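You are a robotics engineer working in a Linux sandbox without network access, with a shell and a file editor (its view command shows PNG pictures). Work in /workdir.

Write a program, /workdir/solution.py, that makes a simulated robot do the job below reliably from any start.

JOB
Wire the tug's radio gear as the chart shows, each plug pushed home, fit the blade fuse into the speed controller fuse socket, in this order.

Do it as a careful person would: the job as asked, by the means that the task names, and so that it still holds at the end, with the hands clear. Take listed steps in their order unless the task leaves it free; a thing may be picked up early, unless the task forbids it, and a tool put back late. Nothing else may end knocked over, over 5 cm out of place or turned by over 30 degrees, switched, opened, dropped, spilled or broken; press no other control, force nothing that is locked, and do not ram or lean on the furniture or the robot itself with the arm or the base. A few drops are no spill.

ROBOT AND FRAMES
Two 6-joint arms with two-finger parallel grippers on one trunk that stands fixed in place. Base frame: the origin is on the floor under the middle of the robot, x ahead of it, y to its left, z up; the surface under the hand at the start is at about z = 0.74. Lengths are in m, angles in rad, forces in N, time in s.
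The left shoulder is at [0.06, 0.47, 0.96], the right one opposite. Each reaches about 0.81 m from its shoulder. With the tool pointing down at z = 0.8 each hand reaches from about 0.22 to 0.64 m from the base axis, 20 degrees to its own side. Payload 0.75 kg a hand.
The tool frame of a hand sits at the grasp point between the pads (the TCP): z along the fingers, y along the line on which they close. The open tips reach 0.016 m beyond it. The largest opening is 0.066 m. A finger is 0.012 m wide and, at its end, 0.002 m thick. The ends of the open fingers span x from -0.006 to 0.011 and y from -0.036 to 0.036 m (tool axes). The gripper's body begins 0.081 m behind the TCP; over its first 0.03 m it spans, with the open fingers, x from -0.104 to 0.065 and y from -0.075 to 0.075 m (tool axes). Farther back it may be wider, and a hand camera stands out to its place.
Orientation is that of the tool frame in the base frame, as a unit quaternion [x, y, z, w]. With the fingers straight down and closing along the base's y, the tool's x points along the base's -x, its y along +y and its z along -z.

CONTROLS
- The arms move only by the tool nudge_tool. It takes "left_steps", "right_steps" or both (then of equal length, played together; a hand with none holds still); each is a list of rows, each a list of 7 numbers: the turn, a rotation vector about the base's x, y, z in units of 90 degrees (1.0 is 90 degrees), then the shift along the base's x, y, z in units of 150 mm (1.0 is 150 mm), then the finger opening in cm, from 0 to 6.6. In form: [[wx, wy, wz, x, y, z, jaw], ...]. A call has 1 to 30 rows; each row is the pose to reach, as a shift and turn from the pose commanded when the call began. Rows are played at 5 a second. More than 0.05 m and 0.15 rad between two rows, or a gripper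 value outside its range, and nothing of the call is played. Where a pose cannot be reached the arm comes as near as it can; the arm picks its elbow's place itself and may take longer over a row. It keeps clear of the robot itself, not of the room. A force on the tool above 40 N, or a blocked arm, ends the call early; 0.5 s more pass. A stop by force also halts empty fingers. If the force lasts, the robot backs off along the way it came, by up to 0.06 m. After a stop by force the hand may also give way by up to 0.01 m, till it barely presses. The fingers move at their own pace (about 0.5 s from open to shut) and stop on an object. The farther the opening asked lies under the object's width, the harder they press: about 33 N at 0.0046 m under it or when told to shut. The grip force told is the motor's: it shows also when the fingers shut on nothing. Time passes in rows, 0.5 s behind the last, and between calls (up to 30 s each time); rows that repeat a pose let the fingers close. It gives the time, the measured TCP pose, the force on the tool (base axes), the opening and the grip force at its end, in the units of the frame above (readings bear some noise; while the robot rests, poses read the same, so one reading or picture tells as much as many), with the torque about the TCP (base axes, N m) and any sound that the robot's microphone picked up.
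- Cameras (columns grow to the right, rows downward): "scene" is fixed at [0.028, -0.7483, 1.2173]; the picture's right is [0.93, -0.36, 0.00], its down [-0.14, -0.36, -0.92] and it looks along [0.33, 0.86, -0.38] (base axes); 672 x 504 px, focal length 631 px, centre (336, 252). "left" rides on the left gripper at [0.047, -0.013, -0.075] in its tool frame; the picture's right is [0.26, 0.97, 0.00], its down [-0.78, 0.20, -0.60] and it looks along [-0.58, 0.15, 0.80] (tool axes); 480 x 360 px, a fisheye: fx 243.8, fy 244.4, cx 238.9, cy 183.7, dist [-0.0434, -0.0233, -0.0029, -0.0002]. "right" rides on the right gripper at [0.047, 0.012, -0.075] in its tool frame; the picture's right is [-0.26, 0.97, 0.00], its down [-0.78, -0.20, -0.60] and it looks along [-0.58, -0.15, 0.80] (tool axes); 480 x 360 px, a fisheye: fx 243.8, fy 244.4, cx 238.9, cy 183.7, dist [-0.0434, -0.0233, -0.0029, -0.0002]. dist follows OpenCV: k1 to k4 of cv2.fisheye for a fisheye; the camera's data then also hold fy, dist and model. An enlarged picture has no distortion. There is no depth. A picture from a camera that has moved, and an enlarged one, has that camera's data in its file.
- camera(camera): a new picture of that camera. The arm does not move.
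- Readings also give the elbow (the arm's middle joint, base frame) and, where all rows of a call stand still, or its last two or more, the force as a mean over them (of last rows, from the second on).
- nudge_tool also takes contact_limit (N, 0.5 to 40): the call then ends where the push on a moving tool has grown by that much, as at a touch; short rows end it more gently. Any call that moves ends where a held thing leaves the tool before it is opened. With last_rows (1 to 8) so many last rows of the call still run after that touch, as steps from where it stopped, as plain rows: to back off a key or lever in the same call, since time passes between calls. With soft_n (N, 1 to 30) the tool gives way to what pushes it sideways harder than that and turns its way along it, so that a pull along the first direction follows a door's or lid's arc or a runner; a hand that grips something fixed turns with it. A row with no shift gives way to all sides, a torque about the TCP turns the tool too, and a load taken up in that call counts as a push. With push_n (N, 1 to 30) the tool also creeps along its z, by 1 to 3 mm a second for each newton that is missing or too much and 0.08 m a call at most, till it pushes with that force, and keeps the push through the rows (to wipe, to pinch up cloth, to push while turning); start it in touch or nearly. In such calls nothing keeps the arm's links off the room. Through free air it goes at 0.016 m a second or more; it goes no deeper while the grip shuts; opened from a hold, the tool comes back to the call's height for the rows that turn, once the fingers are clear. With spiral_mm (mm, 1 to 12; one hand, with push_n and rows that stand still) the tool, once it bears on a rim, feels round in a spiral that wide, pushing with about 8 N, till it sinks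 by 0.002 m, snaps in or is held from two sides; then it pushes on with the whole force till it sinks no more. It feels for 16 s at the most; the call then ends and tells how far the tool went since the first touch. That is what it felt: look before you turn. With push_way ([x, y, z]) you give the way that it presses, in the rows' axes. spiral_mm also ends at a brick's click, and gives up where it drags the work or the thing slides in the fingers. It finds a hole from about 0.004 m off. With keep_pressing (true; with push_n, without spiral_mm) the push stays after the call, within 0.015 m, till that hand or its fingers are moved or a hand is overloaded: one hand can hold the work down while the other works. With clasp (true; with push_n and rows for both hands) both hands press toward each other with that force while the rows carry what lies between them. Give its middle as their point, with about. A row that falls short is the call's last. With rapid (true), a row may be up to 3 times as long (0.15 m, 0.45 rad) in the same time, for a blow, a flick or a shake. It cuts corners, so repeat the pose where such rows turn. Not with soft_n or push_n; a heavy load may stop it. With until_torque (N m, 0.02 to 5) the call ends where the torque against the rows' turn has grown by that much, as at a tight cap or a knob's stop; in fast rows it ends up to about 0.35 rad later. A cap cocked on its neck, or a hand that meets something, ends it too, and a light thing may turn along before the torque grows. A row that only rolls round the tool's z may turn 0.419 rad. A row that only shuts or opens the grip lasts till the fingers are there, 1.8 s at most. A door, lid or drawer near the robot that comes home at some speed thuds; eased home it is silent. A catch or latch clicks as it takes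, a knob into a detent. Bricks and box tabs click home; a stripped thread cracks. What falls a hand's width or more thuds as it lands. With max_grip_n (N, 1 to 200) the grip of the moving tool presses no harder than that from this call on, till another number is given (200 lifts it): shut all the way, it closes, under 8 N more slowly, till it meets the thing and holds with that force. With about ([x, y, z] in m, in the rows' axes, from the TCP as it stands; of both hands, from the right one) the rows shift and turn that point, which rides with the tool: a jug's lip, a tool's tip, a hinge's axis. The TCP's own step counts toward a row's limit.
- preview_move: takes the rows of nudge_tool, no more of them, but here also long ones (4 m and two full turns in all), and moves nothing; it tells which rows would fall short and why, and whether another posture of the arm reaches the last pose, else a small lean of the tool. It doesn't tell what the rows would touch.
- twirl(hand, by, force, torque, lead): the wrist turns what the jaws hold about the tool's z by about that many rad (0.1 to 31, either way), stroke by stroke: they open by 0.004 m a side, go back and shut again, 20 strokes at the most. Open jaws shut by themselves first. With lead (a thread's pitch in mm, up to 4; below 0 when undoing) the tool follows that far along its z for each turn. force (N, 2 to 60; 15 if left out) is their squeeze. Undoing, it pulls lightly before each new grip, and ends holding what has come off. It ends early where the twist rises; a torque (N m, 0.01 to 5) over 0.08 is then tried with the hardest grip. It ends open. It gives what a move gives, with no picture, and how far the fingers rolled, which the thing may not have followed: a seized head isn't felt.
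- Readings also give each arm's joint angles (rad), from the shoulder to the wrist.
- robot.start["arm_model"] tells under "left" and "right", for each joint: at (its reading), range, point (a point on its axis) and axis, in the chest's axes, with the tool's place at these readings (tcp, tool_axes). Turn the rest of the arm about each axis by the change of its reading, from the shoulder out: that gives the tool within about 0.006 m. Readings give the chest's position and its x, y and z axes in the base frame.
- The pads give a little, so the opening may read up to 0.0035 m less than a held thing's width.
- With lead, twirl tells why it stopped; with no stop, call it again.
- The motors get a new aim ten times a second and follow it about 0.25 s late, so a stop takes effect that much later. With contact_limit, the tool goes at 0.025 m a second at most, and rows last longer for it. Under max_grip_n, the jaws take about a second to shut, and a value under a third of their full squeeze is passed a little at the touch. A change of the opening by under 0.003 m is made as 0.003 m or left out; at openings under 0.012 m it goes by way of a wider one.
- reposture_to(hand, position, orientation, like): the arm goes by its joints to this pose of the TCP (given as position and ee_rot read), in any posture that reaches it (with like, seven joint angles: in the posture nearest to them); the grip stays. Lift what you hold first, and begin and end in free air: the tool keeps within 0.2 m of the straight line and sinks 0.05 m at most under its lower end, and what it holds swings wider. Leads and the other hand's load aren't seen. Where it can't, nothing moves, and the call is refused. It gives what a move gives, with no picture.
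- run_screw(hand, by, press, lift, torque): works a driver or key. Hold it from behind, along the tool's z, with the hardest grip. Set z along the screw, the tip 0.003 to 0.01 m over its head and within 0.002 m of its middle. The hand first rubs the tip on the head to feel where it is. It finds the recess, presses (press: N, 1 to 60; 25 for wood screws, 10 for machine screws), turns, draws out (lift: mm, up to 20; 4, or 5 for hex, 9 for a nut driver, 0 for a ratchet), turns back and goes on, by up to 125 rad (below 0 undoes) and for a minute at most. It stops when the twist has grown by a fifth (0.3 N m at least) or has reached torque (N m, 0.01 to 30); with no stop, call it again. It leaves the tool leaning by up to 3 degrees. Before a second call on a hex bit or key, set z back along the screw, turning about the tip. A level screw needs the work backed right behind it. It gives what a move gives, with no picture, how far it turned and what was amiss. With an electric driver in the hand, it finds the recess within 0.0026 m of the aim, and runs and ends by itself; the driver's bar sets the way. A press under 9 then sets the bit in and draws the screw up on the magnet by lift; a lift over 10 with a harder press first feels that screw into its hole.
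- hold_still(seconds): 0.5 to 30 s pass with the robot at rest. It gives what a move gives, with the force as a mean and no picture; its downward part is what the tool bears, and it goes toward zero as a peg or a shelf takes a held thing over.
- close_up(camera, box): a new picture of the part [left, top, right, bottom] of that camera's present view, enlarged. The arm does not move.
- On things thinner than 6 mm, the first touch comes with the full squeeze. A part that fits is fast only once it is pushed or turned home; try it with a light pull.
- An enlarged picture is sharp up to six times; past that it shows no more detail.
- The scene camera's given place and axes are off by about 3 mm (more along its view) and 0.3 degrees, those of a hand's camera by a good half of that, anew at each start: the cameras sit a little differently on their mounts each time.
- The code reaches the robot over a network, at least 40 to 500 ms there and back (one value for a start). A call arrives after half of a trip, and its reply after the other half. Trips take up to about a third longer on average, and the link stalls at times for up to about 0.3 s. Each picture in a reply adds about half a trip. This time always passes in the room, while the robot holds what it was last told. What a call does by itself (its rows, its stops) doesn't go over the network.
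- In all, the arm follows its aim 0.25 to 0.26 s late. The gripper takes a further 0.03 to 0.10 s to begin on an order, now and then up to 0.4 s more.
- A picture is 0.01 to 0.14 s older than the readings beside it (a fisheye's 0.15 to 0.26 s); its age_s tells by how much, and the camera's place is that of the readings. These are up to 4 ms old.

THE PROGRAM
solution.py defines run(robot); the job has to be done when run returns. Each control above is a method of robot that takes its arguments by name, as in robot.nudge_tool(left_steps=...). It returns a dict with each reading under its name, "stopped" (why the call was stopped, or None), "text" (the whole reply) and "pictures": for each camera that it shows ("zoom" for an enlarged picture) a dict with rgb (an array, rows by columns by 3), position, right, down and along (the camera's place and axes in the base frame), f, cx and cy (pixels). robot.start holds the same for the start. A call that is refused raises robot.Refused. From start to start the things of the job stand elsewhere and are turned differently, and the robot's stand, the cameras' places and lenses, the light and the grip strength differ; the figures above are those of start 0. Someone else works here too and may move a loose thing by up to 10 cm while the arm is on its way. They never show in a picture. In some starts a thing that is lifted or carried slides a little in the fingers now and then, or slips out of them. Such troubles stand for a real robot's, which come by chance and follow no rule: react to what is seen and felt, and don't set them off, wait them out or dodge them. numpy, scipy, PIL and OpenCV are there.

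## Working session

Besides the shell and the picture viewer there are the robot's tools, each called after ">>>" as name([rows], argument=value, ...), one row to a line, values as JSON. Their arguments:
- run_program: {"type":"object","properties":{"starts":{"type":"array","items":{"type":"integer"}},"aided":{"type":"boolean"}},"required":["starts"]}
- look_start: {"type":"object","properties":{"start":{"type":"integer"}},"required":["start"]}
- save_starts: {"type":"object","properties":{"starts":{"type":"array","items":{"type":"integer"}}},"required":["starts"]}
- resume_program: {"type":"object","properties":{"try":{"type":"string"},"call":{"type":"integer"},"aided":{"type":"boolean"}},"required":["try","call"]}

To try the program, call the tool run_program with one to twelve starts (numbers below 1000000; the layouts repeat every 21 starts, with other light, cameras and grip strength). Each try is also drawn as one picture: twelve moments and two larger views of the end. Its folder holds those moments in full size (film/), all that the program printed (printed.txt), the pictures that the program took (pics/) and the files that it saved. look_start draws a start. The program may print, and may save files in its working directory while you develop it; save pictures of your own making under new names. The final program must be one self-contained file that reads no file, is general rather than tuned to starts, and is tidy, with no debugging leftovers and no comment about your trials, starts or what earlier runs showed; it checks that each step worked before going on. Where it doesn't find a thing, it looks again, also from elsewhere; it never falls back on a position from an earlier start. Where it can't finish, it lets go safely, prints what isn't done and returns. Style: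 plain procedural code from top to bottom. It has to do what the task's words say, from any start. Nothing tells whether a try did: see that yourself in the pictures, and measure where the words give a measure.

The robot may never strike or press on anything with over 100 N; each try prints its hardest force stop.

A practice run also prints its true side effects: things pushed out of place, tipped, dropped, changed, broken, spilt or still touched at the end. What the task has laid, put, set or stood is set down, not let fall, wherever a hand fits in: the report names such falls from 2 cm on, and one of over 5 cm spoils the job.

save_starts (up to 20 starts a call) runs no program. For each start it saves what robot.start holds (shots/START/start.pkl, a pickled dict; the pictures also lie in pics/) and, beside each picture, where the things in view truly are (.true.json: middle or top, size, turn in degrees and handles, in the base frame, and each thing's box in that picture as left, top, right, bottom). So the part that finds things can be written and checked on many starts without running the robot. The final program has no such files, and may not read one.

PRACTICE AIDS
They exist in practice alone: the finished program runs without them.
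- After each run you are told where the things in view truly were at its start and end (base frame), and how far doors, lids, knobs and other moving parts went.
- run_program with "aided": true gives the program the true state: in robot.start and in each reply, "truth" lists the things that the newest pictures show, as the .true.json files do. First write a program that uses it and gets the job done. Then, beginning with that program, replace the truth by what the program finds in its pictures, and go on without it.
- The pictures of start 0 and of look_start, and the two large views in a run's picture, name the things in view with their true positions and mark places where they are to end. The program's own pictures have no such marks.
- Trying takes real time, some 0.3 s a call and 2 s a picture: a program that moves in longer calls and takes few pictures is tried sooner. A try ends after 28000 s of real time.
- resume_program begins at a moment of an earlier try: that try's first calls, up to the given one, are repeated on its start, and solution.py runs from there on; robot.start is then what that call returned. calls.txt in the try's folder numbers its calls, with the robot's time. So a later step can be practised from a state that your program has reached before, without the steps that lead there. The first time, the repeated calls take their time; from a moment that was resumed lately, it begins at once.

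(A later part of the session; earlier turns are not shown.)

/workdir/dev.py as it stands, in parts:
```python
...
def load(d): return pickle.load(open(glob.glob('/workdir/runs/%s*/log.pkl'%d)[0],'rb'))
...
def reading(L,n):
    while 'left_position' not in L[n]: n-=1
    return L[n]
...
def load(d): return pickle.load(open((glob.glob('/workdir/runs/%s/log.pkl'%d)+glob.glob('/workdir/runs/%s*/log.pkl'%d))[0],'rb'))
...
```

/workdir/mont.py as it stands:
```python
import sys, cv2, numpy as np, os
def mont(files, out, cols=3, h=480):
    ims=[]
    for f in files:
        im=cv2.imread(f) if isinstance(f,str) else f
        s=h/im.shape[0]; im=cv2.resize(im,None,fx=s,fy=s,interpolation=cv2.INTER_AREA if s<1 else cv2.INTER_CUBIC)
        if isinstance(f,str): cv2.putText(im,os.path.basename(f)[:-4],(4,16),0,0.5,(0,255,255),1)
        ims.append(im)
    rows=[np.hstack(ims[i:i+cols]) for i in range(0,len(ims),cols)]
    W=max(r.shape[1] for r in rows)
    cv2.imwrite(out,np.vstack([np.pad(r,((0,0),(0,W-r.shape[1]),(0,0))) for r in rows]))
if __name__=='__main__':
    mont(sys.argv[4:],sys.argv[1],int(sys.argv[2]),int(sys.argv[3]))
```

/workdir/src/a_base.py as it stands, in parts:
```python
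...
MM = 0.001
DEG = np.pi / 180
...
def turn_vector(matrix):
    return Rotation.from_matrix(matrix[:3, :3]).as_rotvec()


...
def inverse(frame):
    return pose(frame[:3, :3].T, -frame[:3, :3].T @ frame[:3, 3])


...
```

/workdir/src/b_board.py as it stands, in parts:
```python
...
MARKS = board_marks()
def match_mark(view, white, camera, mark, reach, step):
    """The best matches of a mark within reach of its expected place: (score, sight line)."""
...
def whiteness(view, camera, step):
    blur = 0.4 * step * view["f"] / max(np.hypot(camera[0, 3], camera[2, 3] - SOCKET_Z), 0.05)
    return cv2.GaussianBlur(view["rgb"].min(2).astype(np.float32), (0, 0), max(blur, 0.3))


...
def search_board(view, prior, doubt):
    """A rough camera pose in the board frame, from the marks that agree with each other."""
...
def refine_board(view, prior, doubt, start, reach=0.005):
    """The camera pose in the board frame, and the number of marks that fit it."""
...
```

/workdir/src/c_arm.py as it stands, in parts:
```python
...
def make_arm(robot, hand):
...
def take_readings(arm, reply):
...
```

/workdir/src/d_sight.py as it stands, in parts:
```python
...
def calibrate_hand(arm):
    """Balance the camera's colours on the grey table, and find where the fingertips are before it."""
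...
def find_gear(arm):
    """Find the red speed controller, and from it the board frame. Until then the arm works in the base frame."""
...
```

>>> run_program(starts=[3,4,17,6,7,9,19,20], aided=true)

```text
start 3: the program ran to its end; ended at 1205 s after 718 calls; force stops 2, the hardest at 44 N; side effects: none; picture: runs/030_start3/film.png
truly, at the start (base frame, m): red lead middle [0.385, 0.035, 0.743]; red plug middle [0.384, 0.166, 0.747], turned -2.0 degrees; red plug middle [0.386, -0.097, 0.747], turned -19.0 degrees; yellow lead middle [0.329, -0.068, 0.743]; yellow plug middle [0.271, 0.102, 0.747], turned 14.0 degrees; yellow plug middle [0.385, -0.239, 0.747], turned -166.0 degrees; blue lead middle [0.448, -0.123, 0.743]; blue plug middle [0.426, 0.025, 0.746], turned -171.0 degrees; blue plug middle [0.468, -0.27, 0.746], turned 8.0 degrees; green lead middle [0.338, -0.114, 0.744]; green plug middle [0.34, 0.065, 0.746], turned 7.0 degrees; green plug middle [0.344, -0.293, 0.746], turned -175.0 degrees; blade fuse middle [0.481, 0.084, 0.744], turned 2.0 degrees; propeller nozzle middle [0.315, -0.41, 0.758], turned -90.0 degrees
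truly, at the end (base frame, m): red lead middle [0.452, 0.175, 0.775]; red plug middle [0.5, 0.18, 0.783], turned 67.0 degrees; red plug middle [0.5, 0.113, 0.783], turned 101.0 degrees; yellow lead middle [0.476, 0.114, 0.78]; yellow plug middle [0.5, 0.244, 0.782], turned -86.0 degrees; yellow plug middle [0.472, 0.05, 0.755], turned 141.0 degrees; blue lead middle [0.425, -0.037, 0.768]; blue plug middle [0.503, 0.023, 0.781], turned 91.0 degrees; blue plug middle [0.503, -0.103, 0.782], turned 88.0 degrees; green lead middle [0.471, -0.097, 0.784]; green plug middle [0.503, -0.059, 0.782], turned -91.0 degrees; green plug middle [0.502, -0.234, 0.782], turned -93.0 degrees; blade fuse middle [0.531, 0.334, 0.744], turned 179.0 degrees
Not done: MOTOR, fuse

start 4: the program ran to its end; ended at 958 s after 666 calls; force stops 2, the hardest at 40 N; side effects: none; picture: runs/030_start4/film.png
truly, at the start (base frame, m): red lead middle [0.364, 0.108, 0.743]; red plug middle [0.371, 0.24, 0.747], turned -6.0 degrees; red plug middle [0.357, -0.023, 0.747], turned -23.0 degrees; yellow lead middle [0.251, 0.1, 0.743]; yellow plug middle [0.267, 0.281, 0.747], turned -12.0 degrees; yellow plug middle [0.235, -0.081, 0.747], turned -9.0 degrees; blue lead middle [0.459, -0.06, 0.743]; blue plug middle [0.47, 0.088, 0.746], turned 176.0 degrees; blue plug middle [0.445, -0.209, 0.746], turned -5.0 degrees; green lead middle [0.413, 0.044, 0.743]; green plug middle [0.432, 0.222, 0.746], turned -7.0 degrees; green plug middle [0.395, -0.134, 0.746], turned 175.0 degrees; blade fuse middle [0.473, -0.015, 0.744], turned 65.0 degrees; propeller nozzle middle [0.315, -0.41, 0.758], turned -90.0 degrees; new propeller middle [0.455, -0.4, 0.757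], turned -90.0 degrees
truly, at the end (base frame, m): red lead middle [0.427, 0.149, 0.773]; red plug middle [0.5, 0.18, 0.782], turned -74.0 degrees; red plug middle [0.5, 0.113, 0.783], turned 108.0 degrees; yellow lead middle [0.414, 0.159, 0.762]; yellow plug middle [0.501, 0.245, 0.782], turned 91.0 degrees; yellow plug middle [0.5, 0.067, 0.782], turned 92.0 degrees; blue lead middle [0.427, -0.035, 0.765]; blue plug middle [0.503, 0.023, 0.782], turned 90.0 degrees; blue plug middle [0.503, -0.103, 0.782], turned 90.0 degrees; green lead middle [0.415, -0.145, 0.769]; green plug middle [0.503, -0.058, 0.782], turned 89.0 degrees; green plug middle [0.503, -0.235, 0.782], turned 90.0 degrees; blade fuse middle [0.555, 0.035, 0.815], turned 90.0 degrees
All eight plugs and the fuse are home.

start 17: the program ran to its end; ended at 717 s after 499 calls; force stops 0; side effects: none; picture: runs/030_start17/film.png
truly, at the start (base frame, m): red lead middle [0.376, 0.037, 0.743]; red plug middle [0.409, 0.165, 0.747], turned -18.0 degrees; red plug middle [0.342, -0.09, 0.747], turned -32.0 degrees; yellow lead middle [0.307, -0.039, 0.743]; yellow plug middle [0.257, 0.135, 0.747], turned 14.0 degrees; yellow plug middle [0.355, -0.214, 0.747], turned -32.0 degrees; blue lead middle [0.389, -0.162, 0.743]; blue plug middle [0.398, -0.013, 0.746], turned 177.0 degrees; blue plug middle [0.378, -0.31, 0.746], turned -4.0 degrees; green lead middle [0.318, -0.137, 0.744]; green plug middle [0.317, 0.041, 0.746], turned -1.0 degrees; green plug middle [0.324, -0.316, 0.746], turned -178.0 degrees; blade fuse middle [0.351, 0.142, 0.744], turned -48.0 degrees; propeller nozzle middle [0.315, -0.51, 0.758], turned -90.0 degrees; new propeller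 middle [0.455, -0.5, 0.757], turned -90.0 degrees
truly, at the end (base frame, m): red lead middle [0.376, 0.037, 0.743]; red plug middle [0.409, 0.165, 0.748], turned -18.0 degrees; red plug middle [0.344, -0.091, 0.747], turned 170.0 degrees; yellow lead middle [0.362, 0.066, 0.756]; yellow plug middle [0.247, 0.205, 0.748], turned -144.0 degrees; yellow plug middle [0.501, -0.032, 0.783], turned 93.0 degrees; blue lead middle [0.426, -0.135, 0.769]; blue plug middle [0.503, -0.077, 0.782], turned 89.0 degrees; blue plug middle [0.503, -0.203, 0.782], turned 90.0 degrees; green lead middle [0.416, -0.24, 0.767]; green plug middle [0.503, -0.158, 0.782], turned 62.0 degrees; green plug middle [0.503, -0.335, 0.782], turned -88.0 degrees; blade fuse middle [0.543, -0.459, 0.744], turned -46.0 degrees
Not done: battery OUT, BATT, motor IN, fuse

start 6: the program ran to its end; ended at 793 s after 579 calls; force stops 0; side effects: none; picture: runs/030_start6/film.png
truly, at the start (base frame, m): red lead middle [0.411, 0.16, 0.743]; red plug middle [0.434, 0.289, 0.747], turned -13.0 degrees; red plug middle [0.388, 0.03, 0.747], turned -30.0 degrees; yellow lead middle [0.307, 0.033, 0.743]; yellow plug middle [0.244, 0.204, 0.747], turned 12.0 degrees; yellow plug middle [0.369, -0.137, 0.747], turned 16.0 degrees; blue lead middle [0.423, -0.117, 0.743]; blue plug middle [0.473, 0.024, 0.746], turned 165.0 degrees; blue plug middle [0.37, -0.256, 0.746], turned -15.0 degrees; green lead middle [0.408, -0.126, 0.744]; green plug middle [0.339, 0.037, 0.746], turned 17.0 degrees; green plug middle [0.459, -0.292, 0.746], turned -177.0 degrees; blade fuse middle [0.441, 0.093, 0.744], turned 50.0 degrees; propeller nozzle middle [0.315, -0.41, 0.758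], turned -90.0 degrees; new propeller middle [0.455, -0.4, 0.757], turned -90.0 degrees
truly, at the end (base frame, m): red lead middle [0.429, 0.157, 0.774]; red plug middle [0.5, 0.18, 0.783], turned 78.0 degrees; red plug middle [0.5, 0.113, 0.783], turned -115.0 degrees; yellow lead middle [0.413, 0.158, 0.763]; yellow plug middle [0.501, 0.244, 0.782], turned 91.0 degrees; yellow plug middle [0.501, 0.068, 0.782], turned 92.0 degrees; blue lead middle [0.426, -0.034, 0.769]; blue plug middle [0.503, 0.023, 0.782], turned 89.0 degrees; blue plug middle [0.503, -0.103, 0.782], turned -94.0 degrees; green lead middle [0.418, -0.141, 0.763]; green plug middle [0.503, -0.058, 0.782], turned -85.0 degrees; green plug middle [0.503, -0.235, 0.782], turned -90.0 degrees; blade fuse middle [0.555, 0.035, 0.815], turned 90.0 degrees
All eight plugs and the fuse are home.

start 7: the program ran to its end; ended at 826 s after 591 calls; force stops 2, the hardest at 40 N; side effects: none; picture: runs/030_start7/film.png
truly, at the start (base frame, m): red lead middle [0.357, 0.02, 0.743]; red plug middle [0.377, 0.15, 0.748], turned -8.0 degrees; red plug middle [0.321, -0.106, 0.748], turned 161.0 degrees; yellow lead middle [0.344, -0.117, 0.743]; yellow plug middle [0.342, 0.065, 0.747], turned -179.0 degrees; yellow plug middle [0.344, -0.298, 0.747], turned 0.0 degrees; blue lead middle [0.446, -0.119, 0.743]; blue plug middle [0.434, 0.029, 0.746], turned -175.0 degrees; blue plug middle [0.456, -0.268, 0.746], turned 4.0 degrees; green lead middle [0.416, 0.017, 0.743]; green plug middle [0.436, 0.195, 0.746], turned -7.0 degrees; green plug middle [0.398, -0.161, 0.746], turned 174.0 degrees; blade fuse middle [0.49, 0.273, 0.744], turned -67.0 degrees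; propeller nozzle middle [0.315, -0.46, 0.758], turned -90.0 degrees; new propeller middle [0.455, -0.45, 0.757], turned -90.0 degrees; wiring chart middle [0.757, -0.104, 0.873], turned -86.0 degrees
truly, at the end (base frame, m): red lead middle [0.427, 0.1, 0.776]; red plug middle [0.501, 0.13, 0.782], turned -91.0 degrees; red plug middle [0.501, 0.063, 0.782], turned -108.0 degrees; yellow lead middle [0.431, 0.104, 0.77]; yellow plug middle [0.5, 0.195, 0.783], turned -92.0 degrees; yellow plug middle [0.501, 0.019, 0.782], turned 88.0 degrees; blue lead middle [0.427, -0.083, 0.766]; blue plug middle [0.503, -0.027, 0.782], turned 89.0 degrees; blue plug middle [0.503, -0.153, 0.782], turned 90.0 degrees; green lead middle [0.418, -0.191, 0.762]; green plug middle [0.503, -0.108, 0.782], turned 55.0 degrees; green plug middle [0.503, -0.285, 0.782], turned -93.0 degrees; blade fuse middle [0.555, -0.015, 0.815], turned 90.0 degrees
All eight plugs and the fuse are home.

start 9: the program ran to its end; ended at 987 s after 666 calls; force stops 0; side effects: none; picture: runs/030_start9/film.png
truly, at the start (base frame, m): red lead middle [0.356, -0.099, 0.743]; red plug middle [0.358, 0.032, 0.747], turned -6.0 degrees; red plug middle [0.379, -0.229, 0.747], turned -163.0 degrees; yellow lead middle [0.305, -0.186, 0.743]; yellow plug middle [0.247, -0.016, 0.747], turned -168.0 degrees; yellow plug middle [0.369, -0.355, 0.747], turned 19.0 degrees; blue lead middle [0.447, -0.129, 0.743]; blue plug middle [0.452, 0.02, 0.746], turned 178.0 degrees; blue plug middle [0.44, -0.278, 0.746], turned -3.0 degrees; green lead middle [0.297, -0.153, 0.744]; green plug middle [0.315, 0.025, 0.746], turned -3.0 degrees; green plug middle [0.293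, -0.332, 0.746], turned -172.0 degrees; blade fuse middle [0.429, 0.159, 0.744], turned 13.0 degrees
truly, at the end (base frame, m): red lead middle [0.428, 0.052, 0.773]; red plug middle [0.5, 0.08, 0.783], turned 90.0 degrees; red plug middle [0.501, 0.013, 0.782], turned 90.0 degrees; yellow lead middle [0.428, 0.066, 0.775]; yellow plug middle [0.501, 0.144, 0.782], turned -88.0 degrees; yellow plug middle [0.501, -0.032, 0.782], turned 89.0 degrees; blue lead middle [0.426, -0.134, 0.768]; blue plug middle [0.503, -0.077, 0.782], turned 88.0 degrees; blue plug middle [0.503, -0.203, 0.782], turned 90.0 degrees; green lead middle [0.416, -0.241, 0.767]; green plug middle [0.503, -0.158, 0.782], turned 93.0 degrees; green plug middle [0.503, -0.335, 0.782], turned 89.0 degrees; blade fuse middle [0.555, -0.065, 0.814], turned 90.0 degrees; speed controller fuse socket middle [0.555, -0.065, 0.802], turned 90.0 degrees
All eight plugs and the fuse are home.

start 19: the program ran to its end; ended at 900 s after 611 calls; force stops 0; side effects: none; picture: runs/030_start19/film.png
truly, at the start (base frame, m): red lead middle [0.378, 0.103, 0.743]; red plug middle [0.427, 0.226, 0.747], turned -24.0 degrees; red plug middle [0.33, -0.019, 0.747], turned -41.0 degrees; yellow lead middle [0.267, 0.049, 0.743]; yellow plug middle [0.277, 0.23, 0.748], turned 177.0 degrees; yellow plug middle [0.255, -0.133, 0.747], turned -4.0 degrees; blue lead middle [0.398, -0.093, 0.743]; blue plug middle [0.397, 0.056, 0.746], turned -179.0 degrees; blue plug middle [0.397, -0.242, 0.746], turned -1.0 degrees; green lead middle [0.253, -0.06, 0.743]; green plug middle [0.224, 0.116, 0.746], turned 9.0 degrees; green plug middle [0.284, -0.236, 0.746], turned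 -170.0 degrees; blade fuse middle [0.453, 0.058, 0.744], turned 119.0 degrees; propeller nozzle middle [0.315, -0.46, 0.758], turned -90.0 degrees; new propeller middle [0.455, -0.45, 0.757], turned -90.0 degrees; wiring chart middle [0.731, -0.064, 0.873], turned -89.0 degrees
truly, at the end (base frame, m): red lead middle [0.427, 0.098, 0.774]; red plug middle [0.5, 0.13, 0.782], turned 84.0 degrees; red plug middle [0.5, 0.062, 0.782], turned 91.0 degrees; yellow lead middle [0.413, 0.11, 0.764]; yellow plug middle [0.5, 0.194, 0.782], turned 92.0 degrees; yellow plug middle [0.501, 0.017, 0.782], turned 92.0 degrees; blue lead middle [0.426, -0.083, 0.769]; blue plug middle [0.503, -0.027, 0.782], turned 87.0 degrees; blue plug middle [0.503, -0.153, 0.782], turned 90.0 degrees; green lead middle [0.417, -0.19, 0.765]; green plug middle [0.503, -0.108, 0.782], turned -90.0 degrees; green plug middle [0.503, -0.285, 0.782], turned -90.0 degrees; blade fuse middle [0.555, -0.015, 0.815], turned 90.0 degrees
All eight plugs and the fuse are home.

start 20: the program ran to its end; ended at 1344 s after 869 calls; force stops 2, the hardest at 40 N; side effects: none; picture: runs/030_start20/film.png
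truly, at the start (base frame, m): red lead middle [0.367, -0.009, 0.743]; red plug middle [0.381, 0.122, 0.747], turned -9.0 degrees; red plug middle [0.353, -0.14, 0.747], turned -26.0 degrees; yellow lead middle [0.297, 0.161, 0.743]; yellow plug middle [0.35, 0.335, 0.747], turned -24.0 degrees; yellow plug middle [0.245, -0.013, 0.747], turned -20.0 degrees; blue lead middle [0.42, -0.027, 0.743]; blue plug middle [0.421, 0.122, 0.746], turned 180.0 degrees; blue plug middle [0.417, -0.176, 0.746], turned -1.0 degrees; green lead middle [0.29, 0.002, 0.743]; green plug middle [0.334, 0.175, 0.746], turned -15.0 degrees; green plug middle [0.247, -0.172, 0.746], turned 167.0 degrees; blade fuse middle [0.462, -0.094, 0.744], turned 68.0 degrees; propeller nozzle middle [0.315, -0.41, 0.758], turned -90.0 degrees; new propeller middle [0.455, -0.4, 0.757], turned -90.0 degrees
truly, at the end (base frame, m): red lead middle [0.429, 0.155, 0.774]; red plug middle [0.501, 0.18, 0.782], turned 90.0 degrees; red plug middle [0.501, 0.113, 0.782], turned 102.0 degrees; yellow lead middle [0.414, 0.162, 0.764]; yellow plug middle [0.501, 0.245, 0.782], turned -85.0 degrees; yellow plug middle [0.501, 0.068, 0.783], turned -163.0 degrees; blue lead middle [0.426, -0.035, 0.767]; blue plug middle [0.503, 0.023, 0.782], turned 90.0 degrees; blue plug middle [0.503, -0.103, 0.782], turned 89.0 degrees; green lead middle [0.415, -0.141, 0.768]; green plug middle [0.503, -0.058, 0.782], turned 90.0 degrees; green plug middle [0.503, -0.235, 0.782], turned 90.0 degrees; blade fuse middle [0.555, 0.035, 0.815], turned 90.0 degrees
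All eight plugs and the fuse are home.
```

```bash
cd /workdir && cat ev && ./ev 030_start3 170
```

```text
#!/bin/bash
# short event list of a run
grep -v "land \|  push \|held \|  socket \|truth-est\|^\[[0-9]*\]     \[" /workdir/runs/$1/notes.txt | grep -v "SURVEY\|again\|down \|shut \|fuses\|ENTER\|heard: snap'\]$\|calib .* True\|grip .* width 0.0\(1\|29\|03\).* lean 0.0\|RESULT .* True\|inspect .* -\?0\.[0-9] \(0\.[5-9]\|1\)" | cut -c1-${2:-110}
[18] MOVE left orange [-0.0322  0.0775] [0.015 0.34 ] -5.3 
[20] grip 5.0 pitch 14 inset 16.5 open 0.045 width 0.033 lean 0.0
[39] MOVE left red [-0.1309  0.1665] battery OUT -2.1 
[89] MOVE left red [-0.1617 -0.0018] BATT -4.3 
[143] MOVE right blue [-0.0473 -0.2678] CH2 0.4108 
[199] MOVE left blue [-0.0935  0.0479] SIGNAL -8.1 
[253] MOVE right green [-0.1734 -0.2902] servo IN 1.1 
[310] MOVE right yellow [-0.1293 -0.2403] MOTOR -0.2339 
[369] MOVE right green [-0.1813  0.0369] CH1 -4.7 
[423] MOVE left yellow [-0.2185  0.0057] motor IN -4.1 
[451]    <451> stopped in row 5 (left hand): the force on the tool passed its limit at 44 N (the readings are from after the stop); the commanded pose is now the measured
[451] LOST 0.0134
[464] inspect motor IN 3.0 0.0
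[467] MOVE left yellow [-0.208   0.0708] motor IN -4.4 
[524] inspect motor IN 2.2 1.0
[525] inspect battery OUT 2.5 0.01
[529] inspect servo IN 1.1 0.94
[530] inspect MOTOR 3.6 0.16
[536] inspect motor IN 2.2 1.0
[537] inspect battery OUT 3.0 0.0
[538] inspect servo IN 1.0 0.94
[539] inspect MOTOR 2.1 0.1
[544] inspect motor IN 2.4 1.0
[545] inspect battery OUT 3.6 0.01
[546] inspect MOTOR 4.2 0.28
[551] inspect motor IN 2.3 0.96
[552] inspect battery OUT 1.1 0.01
[553] inspect MOTOR -3.8 0.1
[555] MOVE left yellow [-0.0163  0.2437] motor IN -11.8 0.0023
[576] MOVE left red [-0.2606  0.0481] battery OUT -4.4 
[610]    <610> None ['heard: pop']
[627] MOVE left yellow [-0.0373  0.0484] MOTOR 3.2 
[630] NOT TAKEN gone
[635] inspect MOTOR 9.6 0.09
[641] MOVE left yellow [-0.037   0.0485] MOTOR 4.3 
[643] NOT TAKEN gone
[648] inspect MOTOR 9.6 0.08
[649] MOVE left yellow [-0.0373  0.0485] MOTOR 3.2 
[652] NOT TAKEN gone
[657] inspect MOTOR 10.0 0.08
[658] MOVE left yellow [-0.0373  0.049 ] MOTOR 3.2 
[661] NOT TAKEN gone
[666] inspect MOTOR 9.8 0.06
[668] MOVE left yellow [-0.0371  0.0486] MOTOR 3.2 
[671] NOT TAKEN gone
[676] inspect MOTOR 10.0 0.08
[677] MOVE left yellow [-0.0373  0.0486] MOTOR 4.7 
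[680] NOT TAKEN gone
[685] inspect MOTOR 9.6 0.13
[686] MOVE left yellow [-0.0372  0.0486] MOTOR 3.9 
[689] NOT TAKEN gone
[694] inspect MOTOR 10.0 0.08
[695] MOVE left yellow [-0.0373  0.0492] MOTOR 3.2 
[698] NOT TAKEN gone
[703] inspect MOTOR -1.2 0.06
[704] MOVE left yellow [-0.0374  0.0492] MOTOR 3.9 
[707] NOT TAKEN gone
[712] inspect MOTOR 9.5 0.09
[713] MOVE left yellow [-0.0369  0.0486] MOTOR 3.2 
[716] NOT TAKEN gone
[718] SEATED 7 {'BATT': 'red', 'CH2': 'blue', 'SIGNAL': 'blue', 'CH1': 'green', 'servo IN': 'green', 'motor IN': 'yellow', 'battery OUT': 'red'}
real 1850 s
```

```bash
cd /workdir && ./ev 030_start17 200
```

```text
[7] calib left False
[9] calib left False
[11] calib left False
[23] MOVE right orange [-0.1661  0.2374] [ 0.015 -0.36 ] -5.0 
[25] grip 5.1 pitch 26 inset 3.0 open 0.041 width 0.029 lean 12.0
[43] MOVE left red [-0.1053  0.2649] battery OUT -2.3 
[46] NOT TAKEN gone
[51] inspect battery OUT 3.0 0.0
[54] MOVE right blue [-0.1175  0.0853] SIGNAL -2.1 
[117] MOVE right blue [-0.1628 -0.1754] CH2 -7.9 
[166] MOVE left red [-0.1054  0.2649] battery OUT -2.1 
[169] NOT TAKEN gone
[174] inspect battery OUT 3.0 0.0
[178] MOVE left red [-0.1054  0.2649] battery OUT -2.2 
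[181] NOT TAKEN gone
[186] inspect battery OUT 3.0 0.0
[189] MOVE right green [-0.1906 -0.213 ] servo IN 1.2 
[237] MOVE left red [-0.1051  0.2648] battery OUT -1.9 
[239] NOT TAKEN gone
[244] inspect battery OUT 3.0 0.0
[248] MOVE left red [-0.1051  0.2649] battery OUT -1.8 
[250] NOT TAKEN gone
[255] inspect battery OUT 3.0 0.0
[258] MOVE left cable [-0.1263  0.2053] [-0.085  0.14 ] -1.9 
[260] NOT TAKEN gone
[266] MOVE left red [-0.1053  0.2648] battery OUT -2.3 
[269] NOT TAKEN gone
[274] inspect battery OUT 3.0 0.0
[278] MOVE right green [-0.1878  0.0318] CH1 7.1 
[332] MOVE right cable [-0.1687 -0.0577] [-0.235 -0.035] 3.3 
[350] MOVE left yellow [-0.2374 -0.0888] MOTOR 4.3 
[353] NOT TAKEN gone
[358] inspect MOTOR 3.0 0.0
[359] MOVE right yellow [-0.2375 -0.089 ] MOTOR 4.5 
[415] MOVE left yellow [-0.2686  0.3055] motor IN 7.3 
[418] NOT TAKEN gone
[423] inspect motor IN 3.0 0.0
[426] MOVE left cable [-0.2358  0.2569] [-0.21   0.115] -3.4 
[428] NOT TAKEN gone
[434] MOVE left cable [-0.2357  0.2601] [-0.21   0.115] -3.6 
[436] NOT TAKEN gone
[442] MOVE left cable [-0.2308  0.2533] [-0.185  0.115] -3.7 
[444] NOT TAKEN gone
[450] MOVE left cable [-0.2354  0.2598] [-0.185  0.115] -3.4 
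[452] NOT TAKEN gone
[457] MOVE left cable [-0.2328  0.256 ] [-0.21   0.115] -3.4 
[459] NOT TAKEN gone
[464] MOVE left cable [-0.231   0.2534] [-0.185  0.115] -3.7 
[466] NOT TAKEN gone
[472] MOVE left cable [-0.2315  0.2543] [-0.21   0.115] -3.3 
[474] NOT TAKEN gone
[480] MOVE left cable [-0.2345  0.2585] [-0.21   0.115] -3.3 
[482] NOT TAKEN gone
[488] MOVE left cable [-0.2324  0.2556] [-0.21   0.115] -3.7 
[490] NOT TAKEN gone
[496] MOVE left cable [-0.235  0.259] [-0.185  0.115] -3.4 
[498] NOT TAKEN gone
[499] SEATED 5 {'SIGNAL': 'blue', 'CH2': 'blue', 'servo IN': 'green', 'CH1': 'green', 'MOTOR': 'yellow'}
real 1104 s
```

```bash
cd /workdir && head -30 runs/030_start17/notes.txt | cut -c1-200; cat show.py; cat hand.py; cat rp.py; ls runs/030_start17/pics | head -20
```

```text
[1]      land False [ -2.7   1.8 -11.8   1.    5.5   2.3] [ 1.8 -0.7  2.7] [ 3.  19.5 10.5  2.5  5.5  3.5] [-1 -1  1  1  1 -1] left False
[2]      land False [ 0.4  5.1  2.2 -2.4  0.8  4.1] [ 0.  -0.5 -2.6] [ 3.  19.5 10.5  2.5  5.5  3.5] [ 1  1 -1  1  1  1] right False
[4]      land False [  4.5  -8.6   5.2   4.9   2.7 -11.4] [-2.9  0.9  0.9] [ 3.  19.5 10.5  2.5  5.5  3.5] [ 1 -1  1 -1 -1  1] left False
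[6]      land False [-2.9  8.7  4.2  4.1 -2.1 -1.6] [-0.4  1.5 -5.9] [ 3.  19.5 10.5  2.5  5.5  3.5] [-1  1 -1  1  1 -1] left False
[7] calib left False
[8]      land False [ 0.5 -1.2  5.2 -2.4 -1.1  7.7] [-1.   1.  -1.1] [ 3.  19.5 10.5  2.5  5.5  3.5] [ 1 -1  1 -1 -1  1] left False
[9] calib left False
[10]      land False [ 0.8  6.5 -8.9  3.3  4.5  1.4] [ 0.4 -1.6 -0.7] [ 3.  19.5 10.5  2.5  5.5  3.5] [-1  1 -1  1  1 -1] left False
[11] calib left False
[12]      land False [  5.3  17.1 -49.7  -9.8  13.9  -0.2] [ 3.3 -4.6  9.3] [ 3.  19.5 10.5  2.5  5.5  3.5] [ 1 -1 -1 -1  1  1] left False
[14]      land False [ 2.9 -8.8  3.9 -4.6 -4.9 -7.9] [-0.6  0.1  2.5] [ 3.  19.5 10.5  2.5  5.5  3.5] [ 1 -1  1 -1 -1  1] right False
[16]      land False [-3.1  4.2 11.3  4.5 -2.3  0.5] [-2.4 -2.2 -5.6] [ 3.  19.5 10.5  2.5  5.5  3.5] [-1  1 -1  1  1 -1] right False
[17] calib right True
[17]     [-1.2  0.   0.2] [-0.5165  0.0999 -0.7385]
[18]      land False [  2.9  26.5 -44.6 -10.6  16.6  -5.1] [4.4 4.9 4.4] [ 3.  19.5 10.5  2.5  5.5  3.5] [ 1  1 -1 -1  1  1] right False
[21] fuses [([-166.0, 237.0, 0.0], np.float64(0.98), 0.147)]
[23] SURVEY {'yellow'} [('yellow', [-258.0, 235.0], 106), ('yellow', [-159.0, -114.0], -75), ('green', [-191.0, -213.0], -88), ('green', [-198.0, 139.0], 89), ('red', [-105.0, 265.0], 75), ('blue', [-
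[23] MOVE right orange [-0.1661  0.2374] [ 0.015 -0.36 ] -5.0 
[24]      land False [ -1.9  -9.7  64.4  11.6 -35.   -8.3] [ -5.5  -9.4 -15. ] [ 3.  19.5 10.5  2.5  5.5  3.5] [ 1  1  1 -1 -1  1] right False
[25] again [-0.7  3.5  4.8] [7.2 4.3 0.8] 0.0043 0.939
[25] grip 5.1 pitch 26 inset 3.0 open 0.041 width 0.029 lean 12.0
[26]      land False [-1.4 -2.1 -3.3 -7.  -6.  10.4] [2.7 1.4 3.2] [ 3.  19.5 10.5  2.5  5.5  3.5] [-1  1 -1  1 -1 -1] right False
[27] again [-0.5356 -0.5558 -0.7077] [0.7 1.8 0.4] 0.0036 0.9634
[28]      land True [ 1.9 -0.8  1.7 -0.5  4.2  3.3] [-1.5 -0.5 -0.4] [ 3.  19.5 10.5  2.5  5.5  3.5] [-1  1 -1  1  1 -1] right False
[29]      land True [ 1.7 -7.1  6.8  1.2 -4.8  3.4] [-1.   0.9  2.7] [ 3.4 19.7 10.8  2.6  4.7  4.2] [ 0  1 -1  0 -1 -1] right True
[29] down [-0.5  1.7 -0.7]
[30] shut 0.0281
[31]      land False [ -0.5  18.1 -16.4   5.8   5.8  -4.2] [-0.3  0.7 -6.3] [ 3.4 19.7 10.8  2.6  4.7  4.2] [ 0 -1 -1  0  1  0] right False
[33]      land False [ -6.2 -32.2  11.5  12.5  56.    2.6] [-6.7  5.3 12. ] [ 3.4 19.7 10.8  2.6  4.7  4.2] [-1  1  1  1 -1 -1] right False
[34]      land False [  2.5  -6.  -12.4  -1.5   4.2  10.2] [5.6 0.8 5.7] [ 3.4 19.7 10.8  2.6  4.7  4.2] [ 1  1 -1  1 -1 -1] right True
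"""show.py RUN:n,n,n RUN:n ... pictures of calls"""
from dev import *
ims=[]
for a in sys.argv[1:]:
    if ':' not in a: continue
    run,ns=a.split(':'); L=load(run); V={v['n']:v for v in views(L)}
    for n in ns.split(','):
        n=max(k for k in V if k<=int(n)); ims.append(label(bgr(V[n]),str(n)))
sheet(ims,4 if len(ims)>3 else len(ims),440)
"""Rebuild the arms of a logged run after set_up, and views by hand."""
from dev import *
import rp, dev
def arms_of(run, upto=19):
    arms=[]
    def patch(G):
        old=G['make_arm']
        def mk(r,h):
            a=old(r,h); arms.append(a); return a
        G['make_arm']=mk
    rp.replay(run,upto,patch)
    for a in arms:
        if 'offset' in a: a['mount']=shifted(a['mount'],-a.pop('offset'))
    return {a['hand']:a for a in arms}
def view_at(arm,L,n):
    take_readings(arm,reading(L,n))
    class R:
        def close_up(s,**k): return L[n]
    arm['robot']=R()
    return photograph(arm,np.zeros(3),0.03)
def survey_at(arm,L,n,seated={}):
    view=view_at(arm,L,n); camera=sight_board(view,(1.5*DEG,0.003))
    view["arm"], view["fix"] = arm, np.eye(4) if camera is None else camera @ inverse(view["pose"])
    view["pose"] = view["fix"] @ view["pose"]; view['ok']=camera is not None
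    return mask_view(view, obstacles(seated))
dev.note=note=lambda *a: None
"""Offline replay of a logged run with the run's own solution.py; hooks collect the fits."""
import pickle, numpy as np, glob
def replay(run, upto=None, patch=None):
    src = open('/workdir/runs/%s/solution.py' % run).read()
    G = {'__name__': 'sol'}
    exec(src, G)
    L = pickle.load(open('/workdir/runs/%s/log.pkl' % run, 'rb'))
    G['REPLAY'] = (run, len(L) if upto is None else upto)
    fits = []
    old = G['fit_outline']
    def hook(view, outline, prior, doubt, search=None):
        res = old(view, outline, prior, doubt, search)
        import sys
        f = sys._getframe(1)
        fits.append(dict(n=len(G['LOG']) - 1, view={k: v for k, v in view.items()}, prior=prior, doubt=doubt, search=search, pose=res[0], seen=res[1],
                         who=f.f_code.co_name, args={k: v for k, v in f.f_locals.items() if k in ('kind', 'colour', 'socket', 'grip')}, truth=G['LOG'][-1].get('truth')))
        return res
    G['fit_outline'] = hook
    class R:
        start = L[0]; Refused = Exception
        def __getattr__(s, n): raise SystemExit
    if patch: patch(G)
    try: G['main'](G['Rec'](R()))
    except (SystemExit, SystemError): pass
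    return fits, G
if __name__ == '__main__':
    import sys
    for run in sys.argv[1:]:
        fits, G = replay(run)
        keep = [f for f in fits if f['who'] in ('measure_grip', 'sight_socket')]
        pickle.dump(keep, open('/workdir/tmp/fits_%s.pkl' % run, 'wb'))
        print(run, len(fits), len(keep))
000_left.json
000_left.png
000_right.json
000_right.png
000_scene.json
000_scene.png
003_zoom.json
003_zoom.png
006_zoom.json
006_zoom.png
008_zoom.json
008_zoom.png
010_zoom.json
010_zoom.png
013_zoom.json
013_zoom.png
015_zoom.json
015_zoom.png
018_zoom.json
018_zoom.png
```

```bash
cd /workdir && for s in 4 6 7 9 19 20; do echo "== $s"; ./ev 030_start$s 130; done
```

```text
== 4
[19] MOVE left orange [-0.035  -0.0168] [0.015 0.34 ] -6.3 
[23] grip 5.2 pitch -22 inset 3.0 open 0.041 width 0.029 lean 4.0
[41] MOVE right blue [-0.0691 -0.2069] CH2 -2.5 
[96] MOVE left red [-0.1423  0.24  ] battery OUT -2.1 
[148] MOVE left blue [-0.0733  0.0716] SIGNAL -8.1 
[207] MOVE left red [-0.1769  0.0066] BATT -4.8 
[261] MOVE left green [-0.0825  0.2194] CH1 1.6 
[264] NOT TAKEN crossed
[269] inspect CH1 3.0 0.0
[271] MOVE left yellow [-0.2474  0.2811] motor IN 1.6 
[315] MOVE left green [-0.0826  0.2192] CH1 2.5 
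[318] NOT TAKEN crossed
[323] inspect CH1 3.0 0.0
[325] MOVE left cable [-0.1017  0.087 ] [-0.185  0.04 ] 0.3486 
[343] MOVE left cable [-0.1636  0.1113] [-0.235 -0.035] 0.8573 
[360] MOVE left yellow [-0.2631  0.009 ] MOTOR -4.2 
[421] MOVE right green [-0.114  -0.1793] servo IN 0.9926 
[472] MOVE right green [-0.1803 -0.0145] CH1 -4.4 
[514]    <514> stopped in row 2 (right hand): the force on the tool passed its limit at 40 N (the readings are from after the stop
[515] RESULT green CH1 False
[548]    <548> stopped in row 2 (right hand): the force on the tool passed its limit at 40 N (the readings are from after the stop
[549] RESULT green CH1 False
[603] MOVE left orange [0.0223 0.3325] fuse -11.3 
[666] SEATED 9 {'fuse': 'orange', 'CH1': 'green', 'CH2': 'blue', 'battery OUT': 'red', 'SIGNAL': 'blue', 'BATT': 'red', 'motor IN'
real 1373 s
== 6
[19] MOVE left orange [-0.0688  0.0896] [0.015 0.34 ] -8.1 
[23] grip 2.0 pitch -10 inset 10.0 open 0.041 width 0.029 lean 4.0
[42] MOVE left red [-0.1262  0.0293] BATT -2.1 
[97] MOVE left red [-0.126  0.268] battery OUT -5.2 
[152] MOVE right yellow [-0.1449 -0.1373] MOTOR -0.4612 
[208] MOVE left yellow [-0.2924  0.2603] motor IN -2.5 
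[211] grip 2.7 pitch 20 inset 2.0 open 0.027 width 0.015 lean 30.0
[258] MOVE right green [-0.0566 -0.2892] servo IN 0.423 
[312] MOVE right green [-0.1835  0.0326] CH1 -4.7 
[376] MOVE right blue [-0.1433 -0.2546] CH2 0.9526 
[444] MOVE left blue [-0.0507  0.0294] SIGNAL -5.2 
[507] MOVE left orange [0.0218 0.3428] fuse -11.6 
[579] SEATED 9 {'fuse': 'orange', 'SIGNAL': 'blue', 'BATT': 'red', 'battery OUT': 'red', 'MOTOR': 'yellow', 'motor IN': 'yellow', 
real 1177 s
== 7
[19] MOVE left orange [-0.0308  0.3205] [0.04 0.34] -7.7 
[38] MOVE right blue [-0.0588 -0.2152] CH2 -2.6 
[93] MOVE right blue [-0.088   0.0838] SIGNAL 2.5 
[143]    <143> stopped in row 2 (right hand): the force on the tool passed its limit at 40 N (the readings are from after the stop
[144] RESULT blue SIGNAL False
[192] MOVE left red [-0.138   0.2003] battery OUT -2.1 
[244] MOVE left red [-0.2009  0.0246] BATT -4.6 
[291] MOVE left green [-0.0798  0.2426] [-0.235  0.14 ] 0.1414 
[310] MOVE right green [-0.1057 -0.1411] servo IN 0.7174 
[362] MOVE right green [-0.2301  0.0114] CH1 -4.4 
[420] MOVE right yellow [-0.1688 -0.2495] MOTOR 1.9 
[468] MOVE left yellow [-0.1751  0.2177] motor IN -4.9 
[526] MOVE left orange [0.0436 0.3437] fuse -9.8 
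[591] SEATED 9 {'fuse': 'orange', 'motor IN': 'yellow', 'CH2': 'blue', 'SIGNAL': 'blue', 'battery OUT': 'red', 'BATT': 'red', 'ser
real 1294 s
== 9
[18] MOVE left orange [-0.0843  0.2529] [0.015 0.34 ] -5.2 
[40] MOVE right blue [-0.0746 -0.1765] CH2 -2.5 
[100] MOVE right blue [-0.1022  0.0838] SIGNAL -8.2 
[157] MOVE right red [-0.1353 -0.1295] BATT -1.5 
[210] MOVE left red [-0.1796  0.1858] battery OUT -7.8 
[264] MOVE right green [-0.2028  0.1247] CH1 1.3 
[313] MOVE right green [-0.2211 -0.2535] servo IN -4.5 
[360] MOVE right yellow [-0.1441 -0.2552] MOTOR 3.7 
[411] MOVE right yellow [-0.0681 -0.4124] [-0.21  0.09] 3.2 
[413] NOT TAKEN gone
[417] MOVE right yellow [-0.0683 -0.4125] [-0.21  0.09] 3.3 
[419] NOT TAKEN gone
[423] MOVE right yellow [-0.0681 -0.4128] [-0.21  0.09] 3.0 
[425] NOT TAKEN gone
[429] MOVE right yellow [-0.0683 -0.4124] [-0.21  0.09] 3.3 
[431] NOT TAKEN gone
[436] MOVE right yellow [-0.068  -0.4124] [-0.21  0.09] 4.1 
[438] NOT TAKEN gone
[442] MOVE right yellow [-0.0679 -0.4125] [-0.21  0.09] 3.3 
[444] NOT TAKEN gone
[449] MOVE right yellow [-0.068  -0.4126] [-0.21  0.09] 3.0 
[451] NOT TAKEN gone
[455] MOVE right yellow [-0.068  -0.4126] [-0.21  0.09] 3.3 
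[457] NOT TAKEN gone
[462] MOVE right yellow [-0.0681 -0.4128] [-0.21  0.09] 3.6 
[464] NOT TAKEN gone
[468] MOVE right yellow [-0.0683 -0.4124] [-0.21  0.09] 3.7 
[470] NOT TAKEN gone
[475] MOVE right yellow [-0.0682 -0.4123] [-0.21  0.09] 3.4 
[477] NOT TAKEN gone
[481] MOVE right yellow [-0.068  -0.4126] [-0.21  0.09] 3.8 
[483] NOT TAKEN gone
[488] MOVE left cable [-0.2863  0.0895] [-0.21   0.115] -0.2464 
[490] grip 2.4 pitch -10 inset 10.0 open 0.0216 width 0.0036 lean 12.0
[508] MOVE left cable [-0.2855  0.0876] [-0.21   0.115] -0.3639 
[510] grip 3.0 pitch 2 inset 10.0 open 0.0216 width 0.0036 lean 12.0
[525] MOVE left cable [-0.2414  0.0679] [-0.16   0.065] -3.6 
[543] MOVE left yellow [-0.2318  0.1026] motor IN -3.9 
[600] MOVE left orange [0.0097 0.3367] [-0.185  0.24 ] -8.9 
[621] MOVE right orange [-0.184   0.2411] fuse -11.8 
[666] SEATED 9 {'motor IN': 'yellow', 'CH2': 'blue', 'SIGNAL': 'blue', 'BATT': 'red', 'battery OUT': 'red', 'CH1': 'green', 'servo
real 1476 s
== 19
[19] MOVE left orange [-0.0557  0.1113] [0.015 0.34 ] -4.8 
[40] MOVE right blue [-0.1173 -0.1897] CH2 -2.2 
[90] MOVE right blue [-0.1239  0.1028] SIGNAL -7.9 
[153] MOVE left red [-0.0877  0.2759] battery OUT 0.6102 
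[199] MOVE left red [-0.194   0.0176] BATT -4.6 
[252] MOVE right green [-0.2305 -0.1839] servo IN 1.5 
[310] MOVE left yellow [-0.2441  0.279 ] motor IN 1.6 
[356] MOVE right green [-0.236   0.0141] CH1 -4.5 
[417] MOVE left cable [-0.129  0.022] [-0.135  0.24 ] -1.2 
[439] MOVE left cable [-0.1709  0.2139] [-0.21  0.29] -0.8123 
[456] MOVE left yellow [-0.208   0.2245] MOTOR -3.6 
[530] MOVE left orange [0.0149 0.334 ] [-0.21  0.19] -8.0 
[550] MOVE right orange [-0.2101  0.1956] fuse -10.8 
[611] SEATED 9 {'fuse': 'orange', 'MOTOR': 'yellow', 'CH2': 'blue', 'SIGNAL': 'blue', 'battery OUT': 'red', 'BATT': 'red', 'servo 
real 1365 s
== 20
[18] MOVE right orange [-0.046  -0.0951] [ 0.04 -0.36] -3.6 
[38] MOVE right blue [-0.0981 -0.1739] CH2 -2.3 
[99] MOVE left blue [-0.1225  0.0961] SIGNAL -4.9 
[163] MOVE left red [-0.1632 -0.1405] BATT -0.3605 
[166] grip 1.6 pitch 28 inset 2.0 open 0.027 width 0.015 lean 10.0
[225] MOVE left red [-0.137   0.1723] battery OUT -8.1 
[273] MOVE left green [-0.1824  0.1738] CH1 -0.3349 
[344] MOVE right green [-0.2807 -0.2299] servo IN -2.8 
[347] grip 1.6 pitch 20 inset 2.0 open 0.025 width 0.013 lean 10.0
[406] MOVE left yellow [-0.1649  0.3355] motor IN 1.1 
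[457] MOVE left yellow [-0.2577  0.0113] MOTOR -4.2 
[513] MOVE right orange [ 0.0419 -0.376 ] [-0.21  -0.135] -7.6 
[517] grip 2.5 pitch -10 inset 7.0 open 0.041 width 0.029 lean 8.0
[534] MOVE left orange [-0.2046 -0.1299] fuse -11.3 
[605] RESULT orange fuse False
[656] RESULT orange fuse False
[711] RESULT orange fuse False
[724] inspect fuse 3.0 0.0
[725] MOVE left orange [-0.1844 -0.0648] fuse -11.5 
[787]    <787> stopped in row 2 (left hand): the force on the tool passed its limit at 40 N (the readings are from after the stop)
[788] RESULT orange fuse False
[835] inspect fuse 1.5 0.66
[843] MOVE left orange [0.04   0.0352] fuse -11.5 0.0015
[869] SEATED 9 {'MOTOR': 'yellow', 'CH2': 'blue', 'SIGNAL': 'blue', 'BATT': 'red', 'battery OUT': 'red', 'CH1': 'green', 'servo IN
real 1817 s
```

```bash
cd /workdir && ./py show.py 030_start17:3,5,7,9,11,19,20,45 && cat dev.py
```

```text
import glob,pickle,time,sys
for f in sorted(glob.glob('/workdir/src/*.py')): exec(open(f).read())
from mont import mont
np.set_printoptions(precision=4,suppress=True,linewidth=200)
def tool_pose(e,h): return pose(Rotation.from_quat(e[h+'_ee_rot']).as_matrix(),e[h+'_position'])
def jac(a,q):
    T=tool_for(a,q); J=np.zeros((6,6))
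    for i in range(6):
        U=tool_for(a,q+1e-5*np.eye(6)[i]); J[:,i]=np.r_[U[:3,3]-T[:3,3],turn_vector(U@inverse(T))]/1e-5
    return J
def load(d): return pickle.load(open(glob.glob('/workdir/runs/%s*/log.pkl'%d)[0],'rb'))
def views(L):
    out=[]
    for e in L[1:]:
        for k,v in e.get('pictures',{}).items():
            out.append(dict(v,hand=e['kw'].get('camera'),n=e['n'],kind=k,truth=e.get('truth')))
    return out
def bgr(v): return np.ascontiguousarray(v['rgb'][:,:,::-1])
def reading(L,n):
    while 'left_position' not in L[n]: n-=1
    return L[n]
def prep(v,pose_=np.eye(4),gains=np.ones(3)):
    v['image']=cv2.GaussianBlur(v['rgb'].astype(np.float32)*np.float32(gains),(0,0),0.8); v['pose']=pose_; return v
def draw(v,outline,T,im=None,col=(0,255,255),up=2):
    if im is None: im=cv2.resize(cv2.convertScaleAbs(bgr(v),alpha=1.3),None,fx=up,fy=up,interpolation=cv2.INTER_CUBIC)
    F=inverse(v['pose'])@T; mk=stack_marks(outline(inverse(F)[:3,3])); sp,n=project_marks(v,F,mk)
    for p in (sp+0.5)*up-0.5: cv2.circle(im,(int(round(p[0]*8)),int(round(p[1]*8))),10,col,-1,cv2.LINE_AA,3)
    return im
def load(d): return pickle.load(open((glob.glob('/workdir/runs/%s/log.pkl'%d)+glob.glob('/workdir/runs/%s*/log.pkl'%d))[0],'rb'))
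def sheet(ims, cols, size=420, out='tmp/a.png'):
    ims=[cv2.resize(i,(size,int(size*ims[0].shape[0]/ims[0].shape[1])),interpolation=cv2.INTER_AREA) for i in ims]
    while len(ims)%cols: ims.append(ims[0]*0)
    cv2.imwrite(out,np.vstack([np.hstack(ims[i:i+cols]) for i in range(0,len(ims),cols)]))
def label(im,text):
    s=im.shape[1]/700; cv2.putText(im,text,(5,int(30*s)),0,0.9*s,(255,255,255),max(1,int(2*s))); return im
```

View /workdir/tmp/a.png

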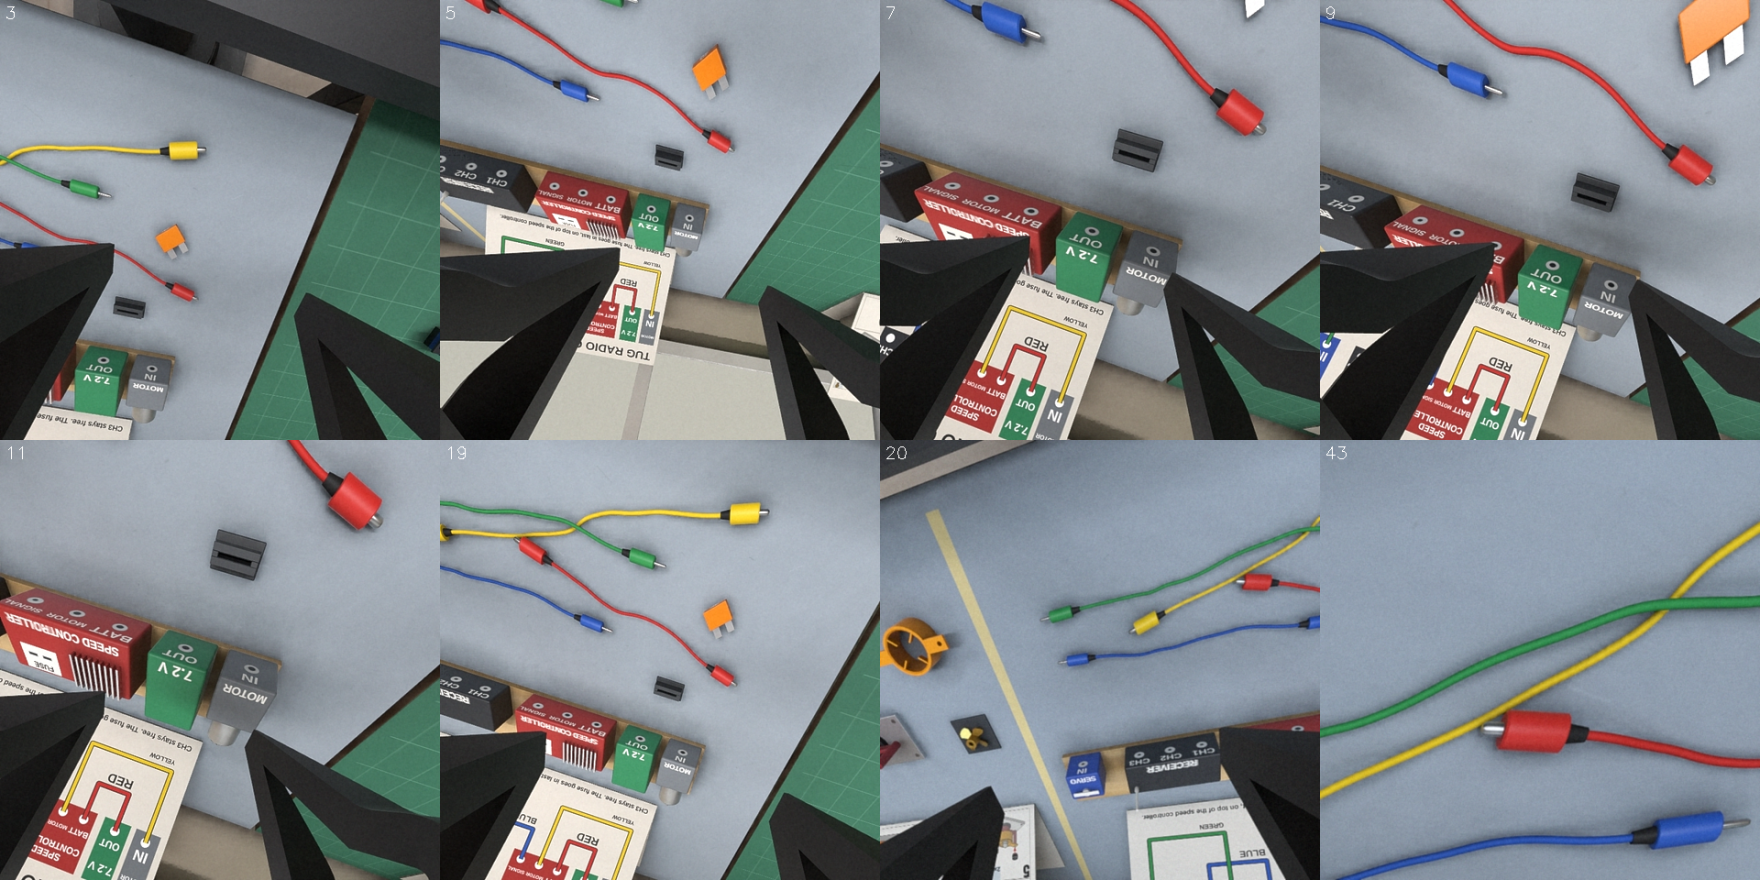

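```bash
cd /workdir && cat > t24.py <<'E'
from dev import *
import rp
run='030_start17'
L=load(run)
class R:
    start=L[0]
    def close_up(s,**k): return L[s.n]
r=R()
note=lambda *a: None
arm=make_arm(r,'left')
take_readings(arm,reading(L,3)); r.n=3; print(calibrate_hand(arm), arm['mount'][:3,3])
take_readings(arm,reading(L,5)); r.n=5
old=sight_board
def sight_board(view,doubt,prior=None):
    prior = view["pose"] if prior is None else prior
    rough=search_board(view,prior,doubt)
    print('prior',prior[:3,3])
    if rough is None: print('none'); return None
    print('rough',rough[:3,3],turn_vector(rough@inverse(prior))/DEG)
    cam,n=refine_board(view,prior,doubt,rough); print('fine',cam[:3,3],turn_vector(cam@inverse(prior))/DEG,n)
    w=whiteness(view,cam,0.5*MM)
    for m in MARKS: print(m[0],[round(float(x[0]),2) for x in match_mark(view,w,cam,m,0.002,0.5*MM)])
    return cam if n>=5 else None
print(find_gear(arm)); print(arm['frame'][:3,3],turn_vector(arm['twist'])/DEG)
E
./py t24.py
```

```text
True [ 0.0454 -0.0122 -0.0732]
True
[-0.5107  0.0224 -0.7251] [-8.6552 -1.2879 -0.4   ]
```

```bash
cd /workdir && sed -i 's/^print(find_gear(arm))/import dev; dev.sight_board=sight_board; print(find_gear(arm))/' t24.py && ./py t24.py
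```

```text
True [ 0.0454 -0.0122 -0.0732]
prior [-0.2702  0.2163  0.3192]
rough [-0.2871  0.1777  0.3273] [ 6.4951 -1.4021  4.0992]
fine [-0.2903  0.1708  0.33  ] [ 7.1301 -1.3864  4.8961] 7
motor IN []
battery OUT []
BATT []
MOTOR []
SIGNAL []
CH1 [0.85]
CH2 []
CH3 []
servo IN []
word IN [0.87]
word OUT [0.91]
word BATT []
word MOTOR []
word SIGNAL []
word CH1 []
word CH2 []
word CH3 []
word IN []
word MOTOR [0.91]
word 7.2 V [0.9]
word SPEED [0.74]
word CONTROLLER []
word RECEIVER []
word SERVO []
fuse label []
True
[-0.5107  0.0224 -0.7251] [-8.6552 -1.2879 -0.4   ]
```

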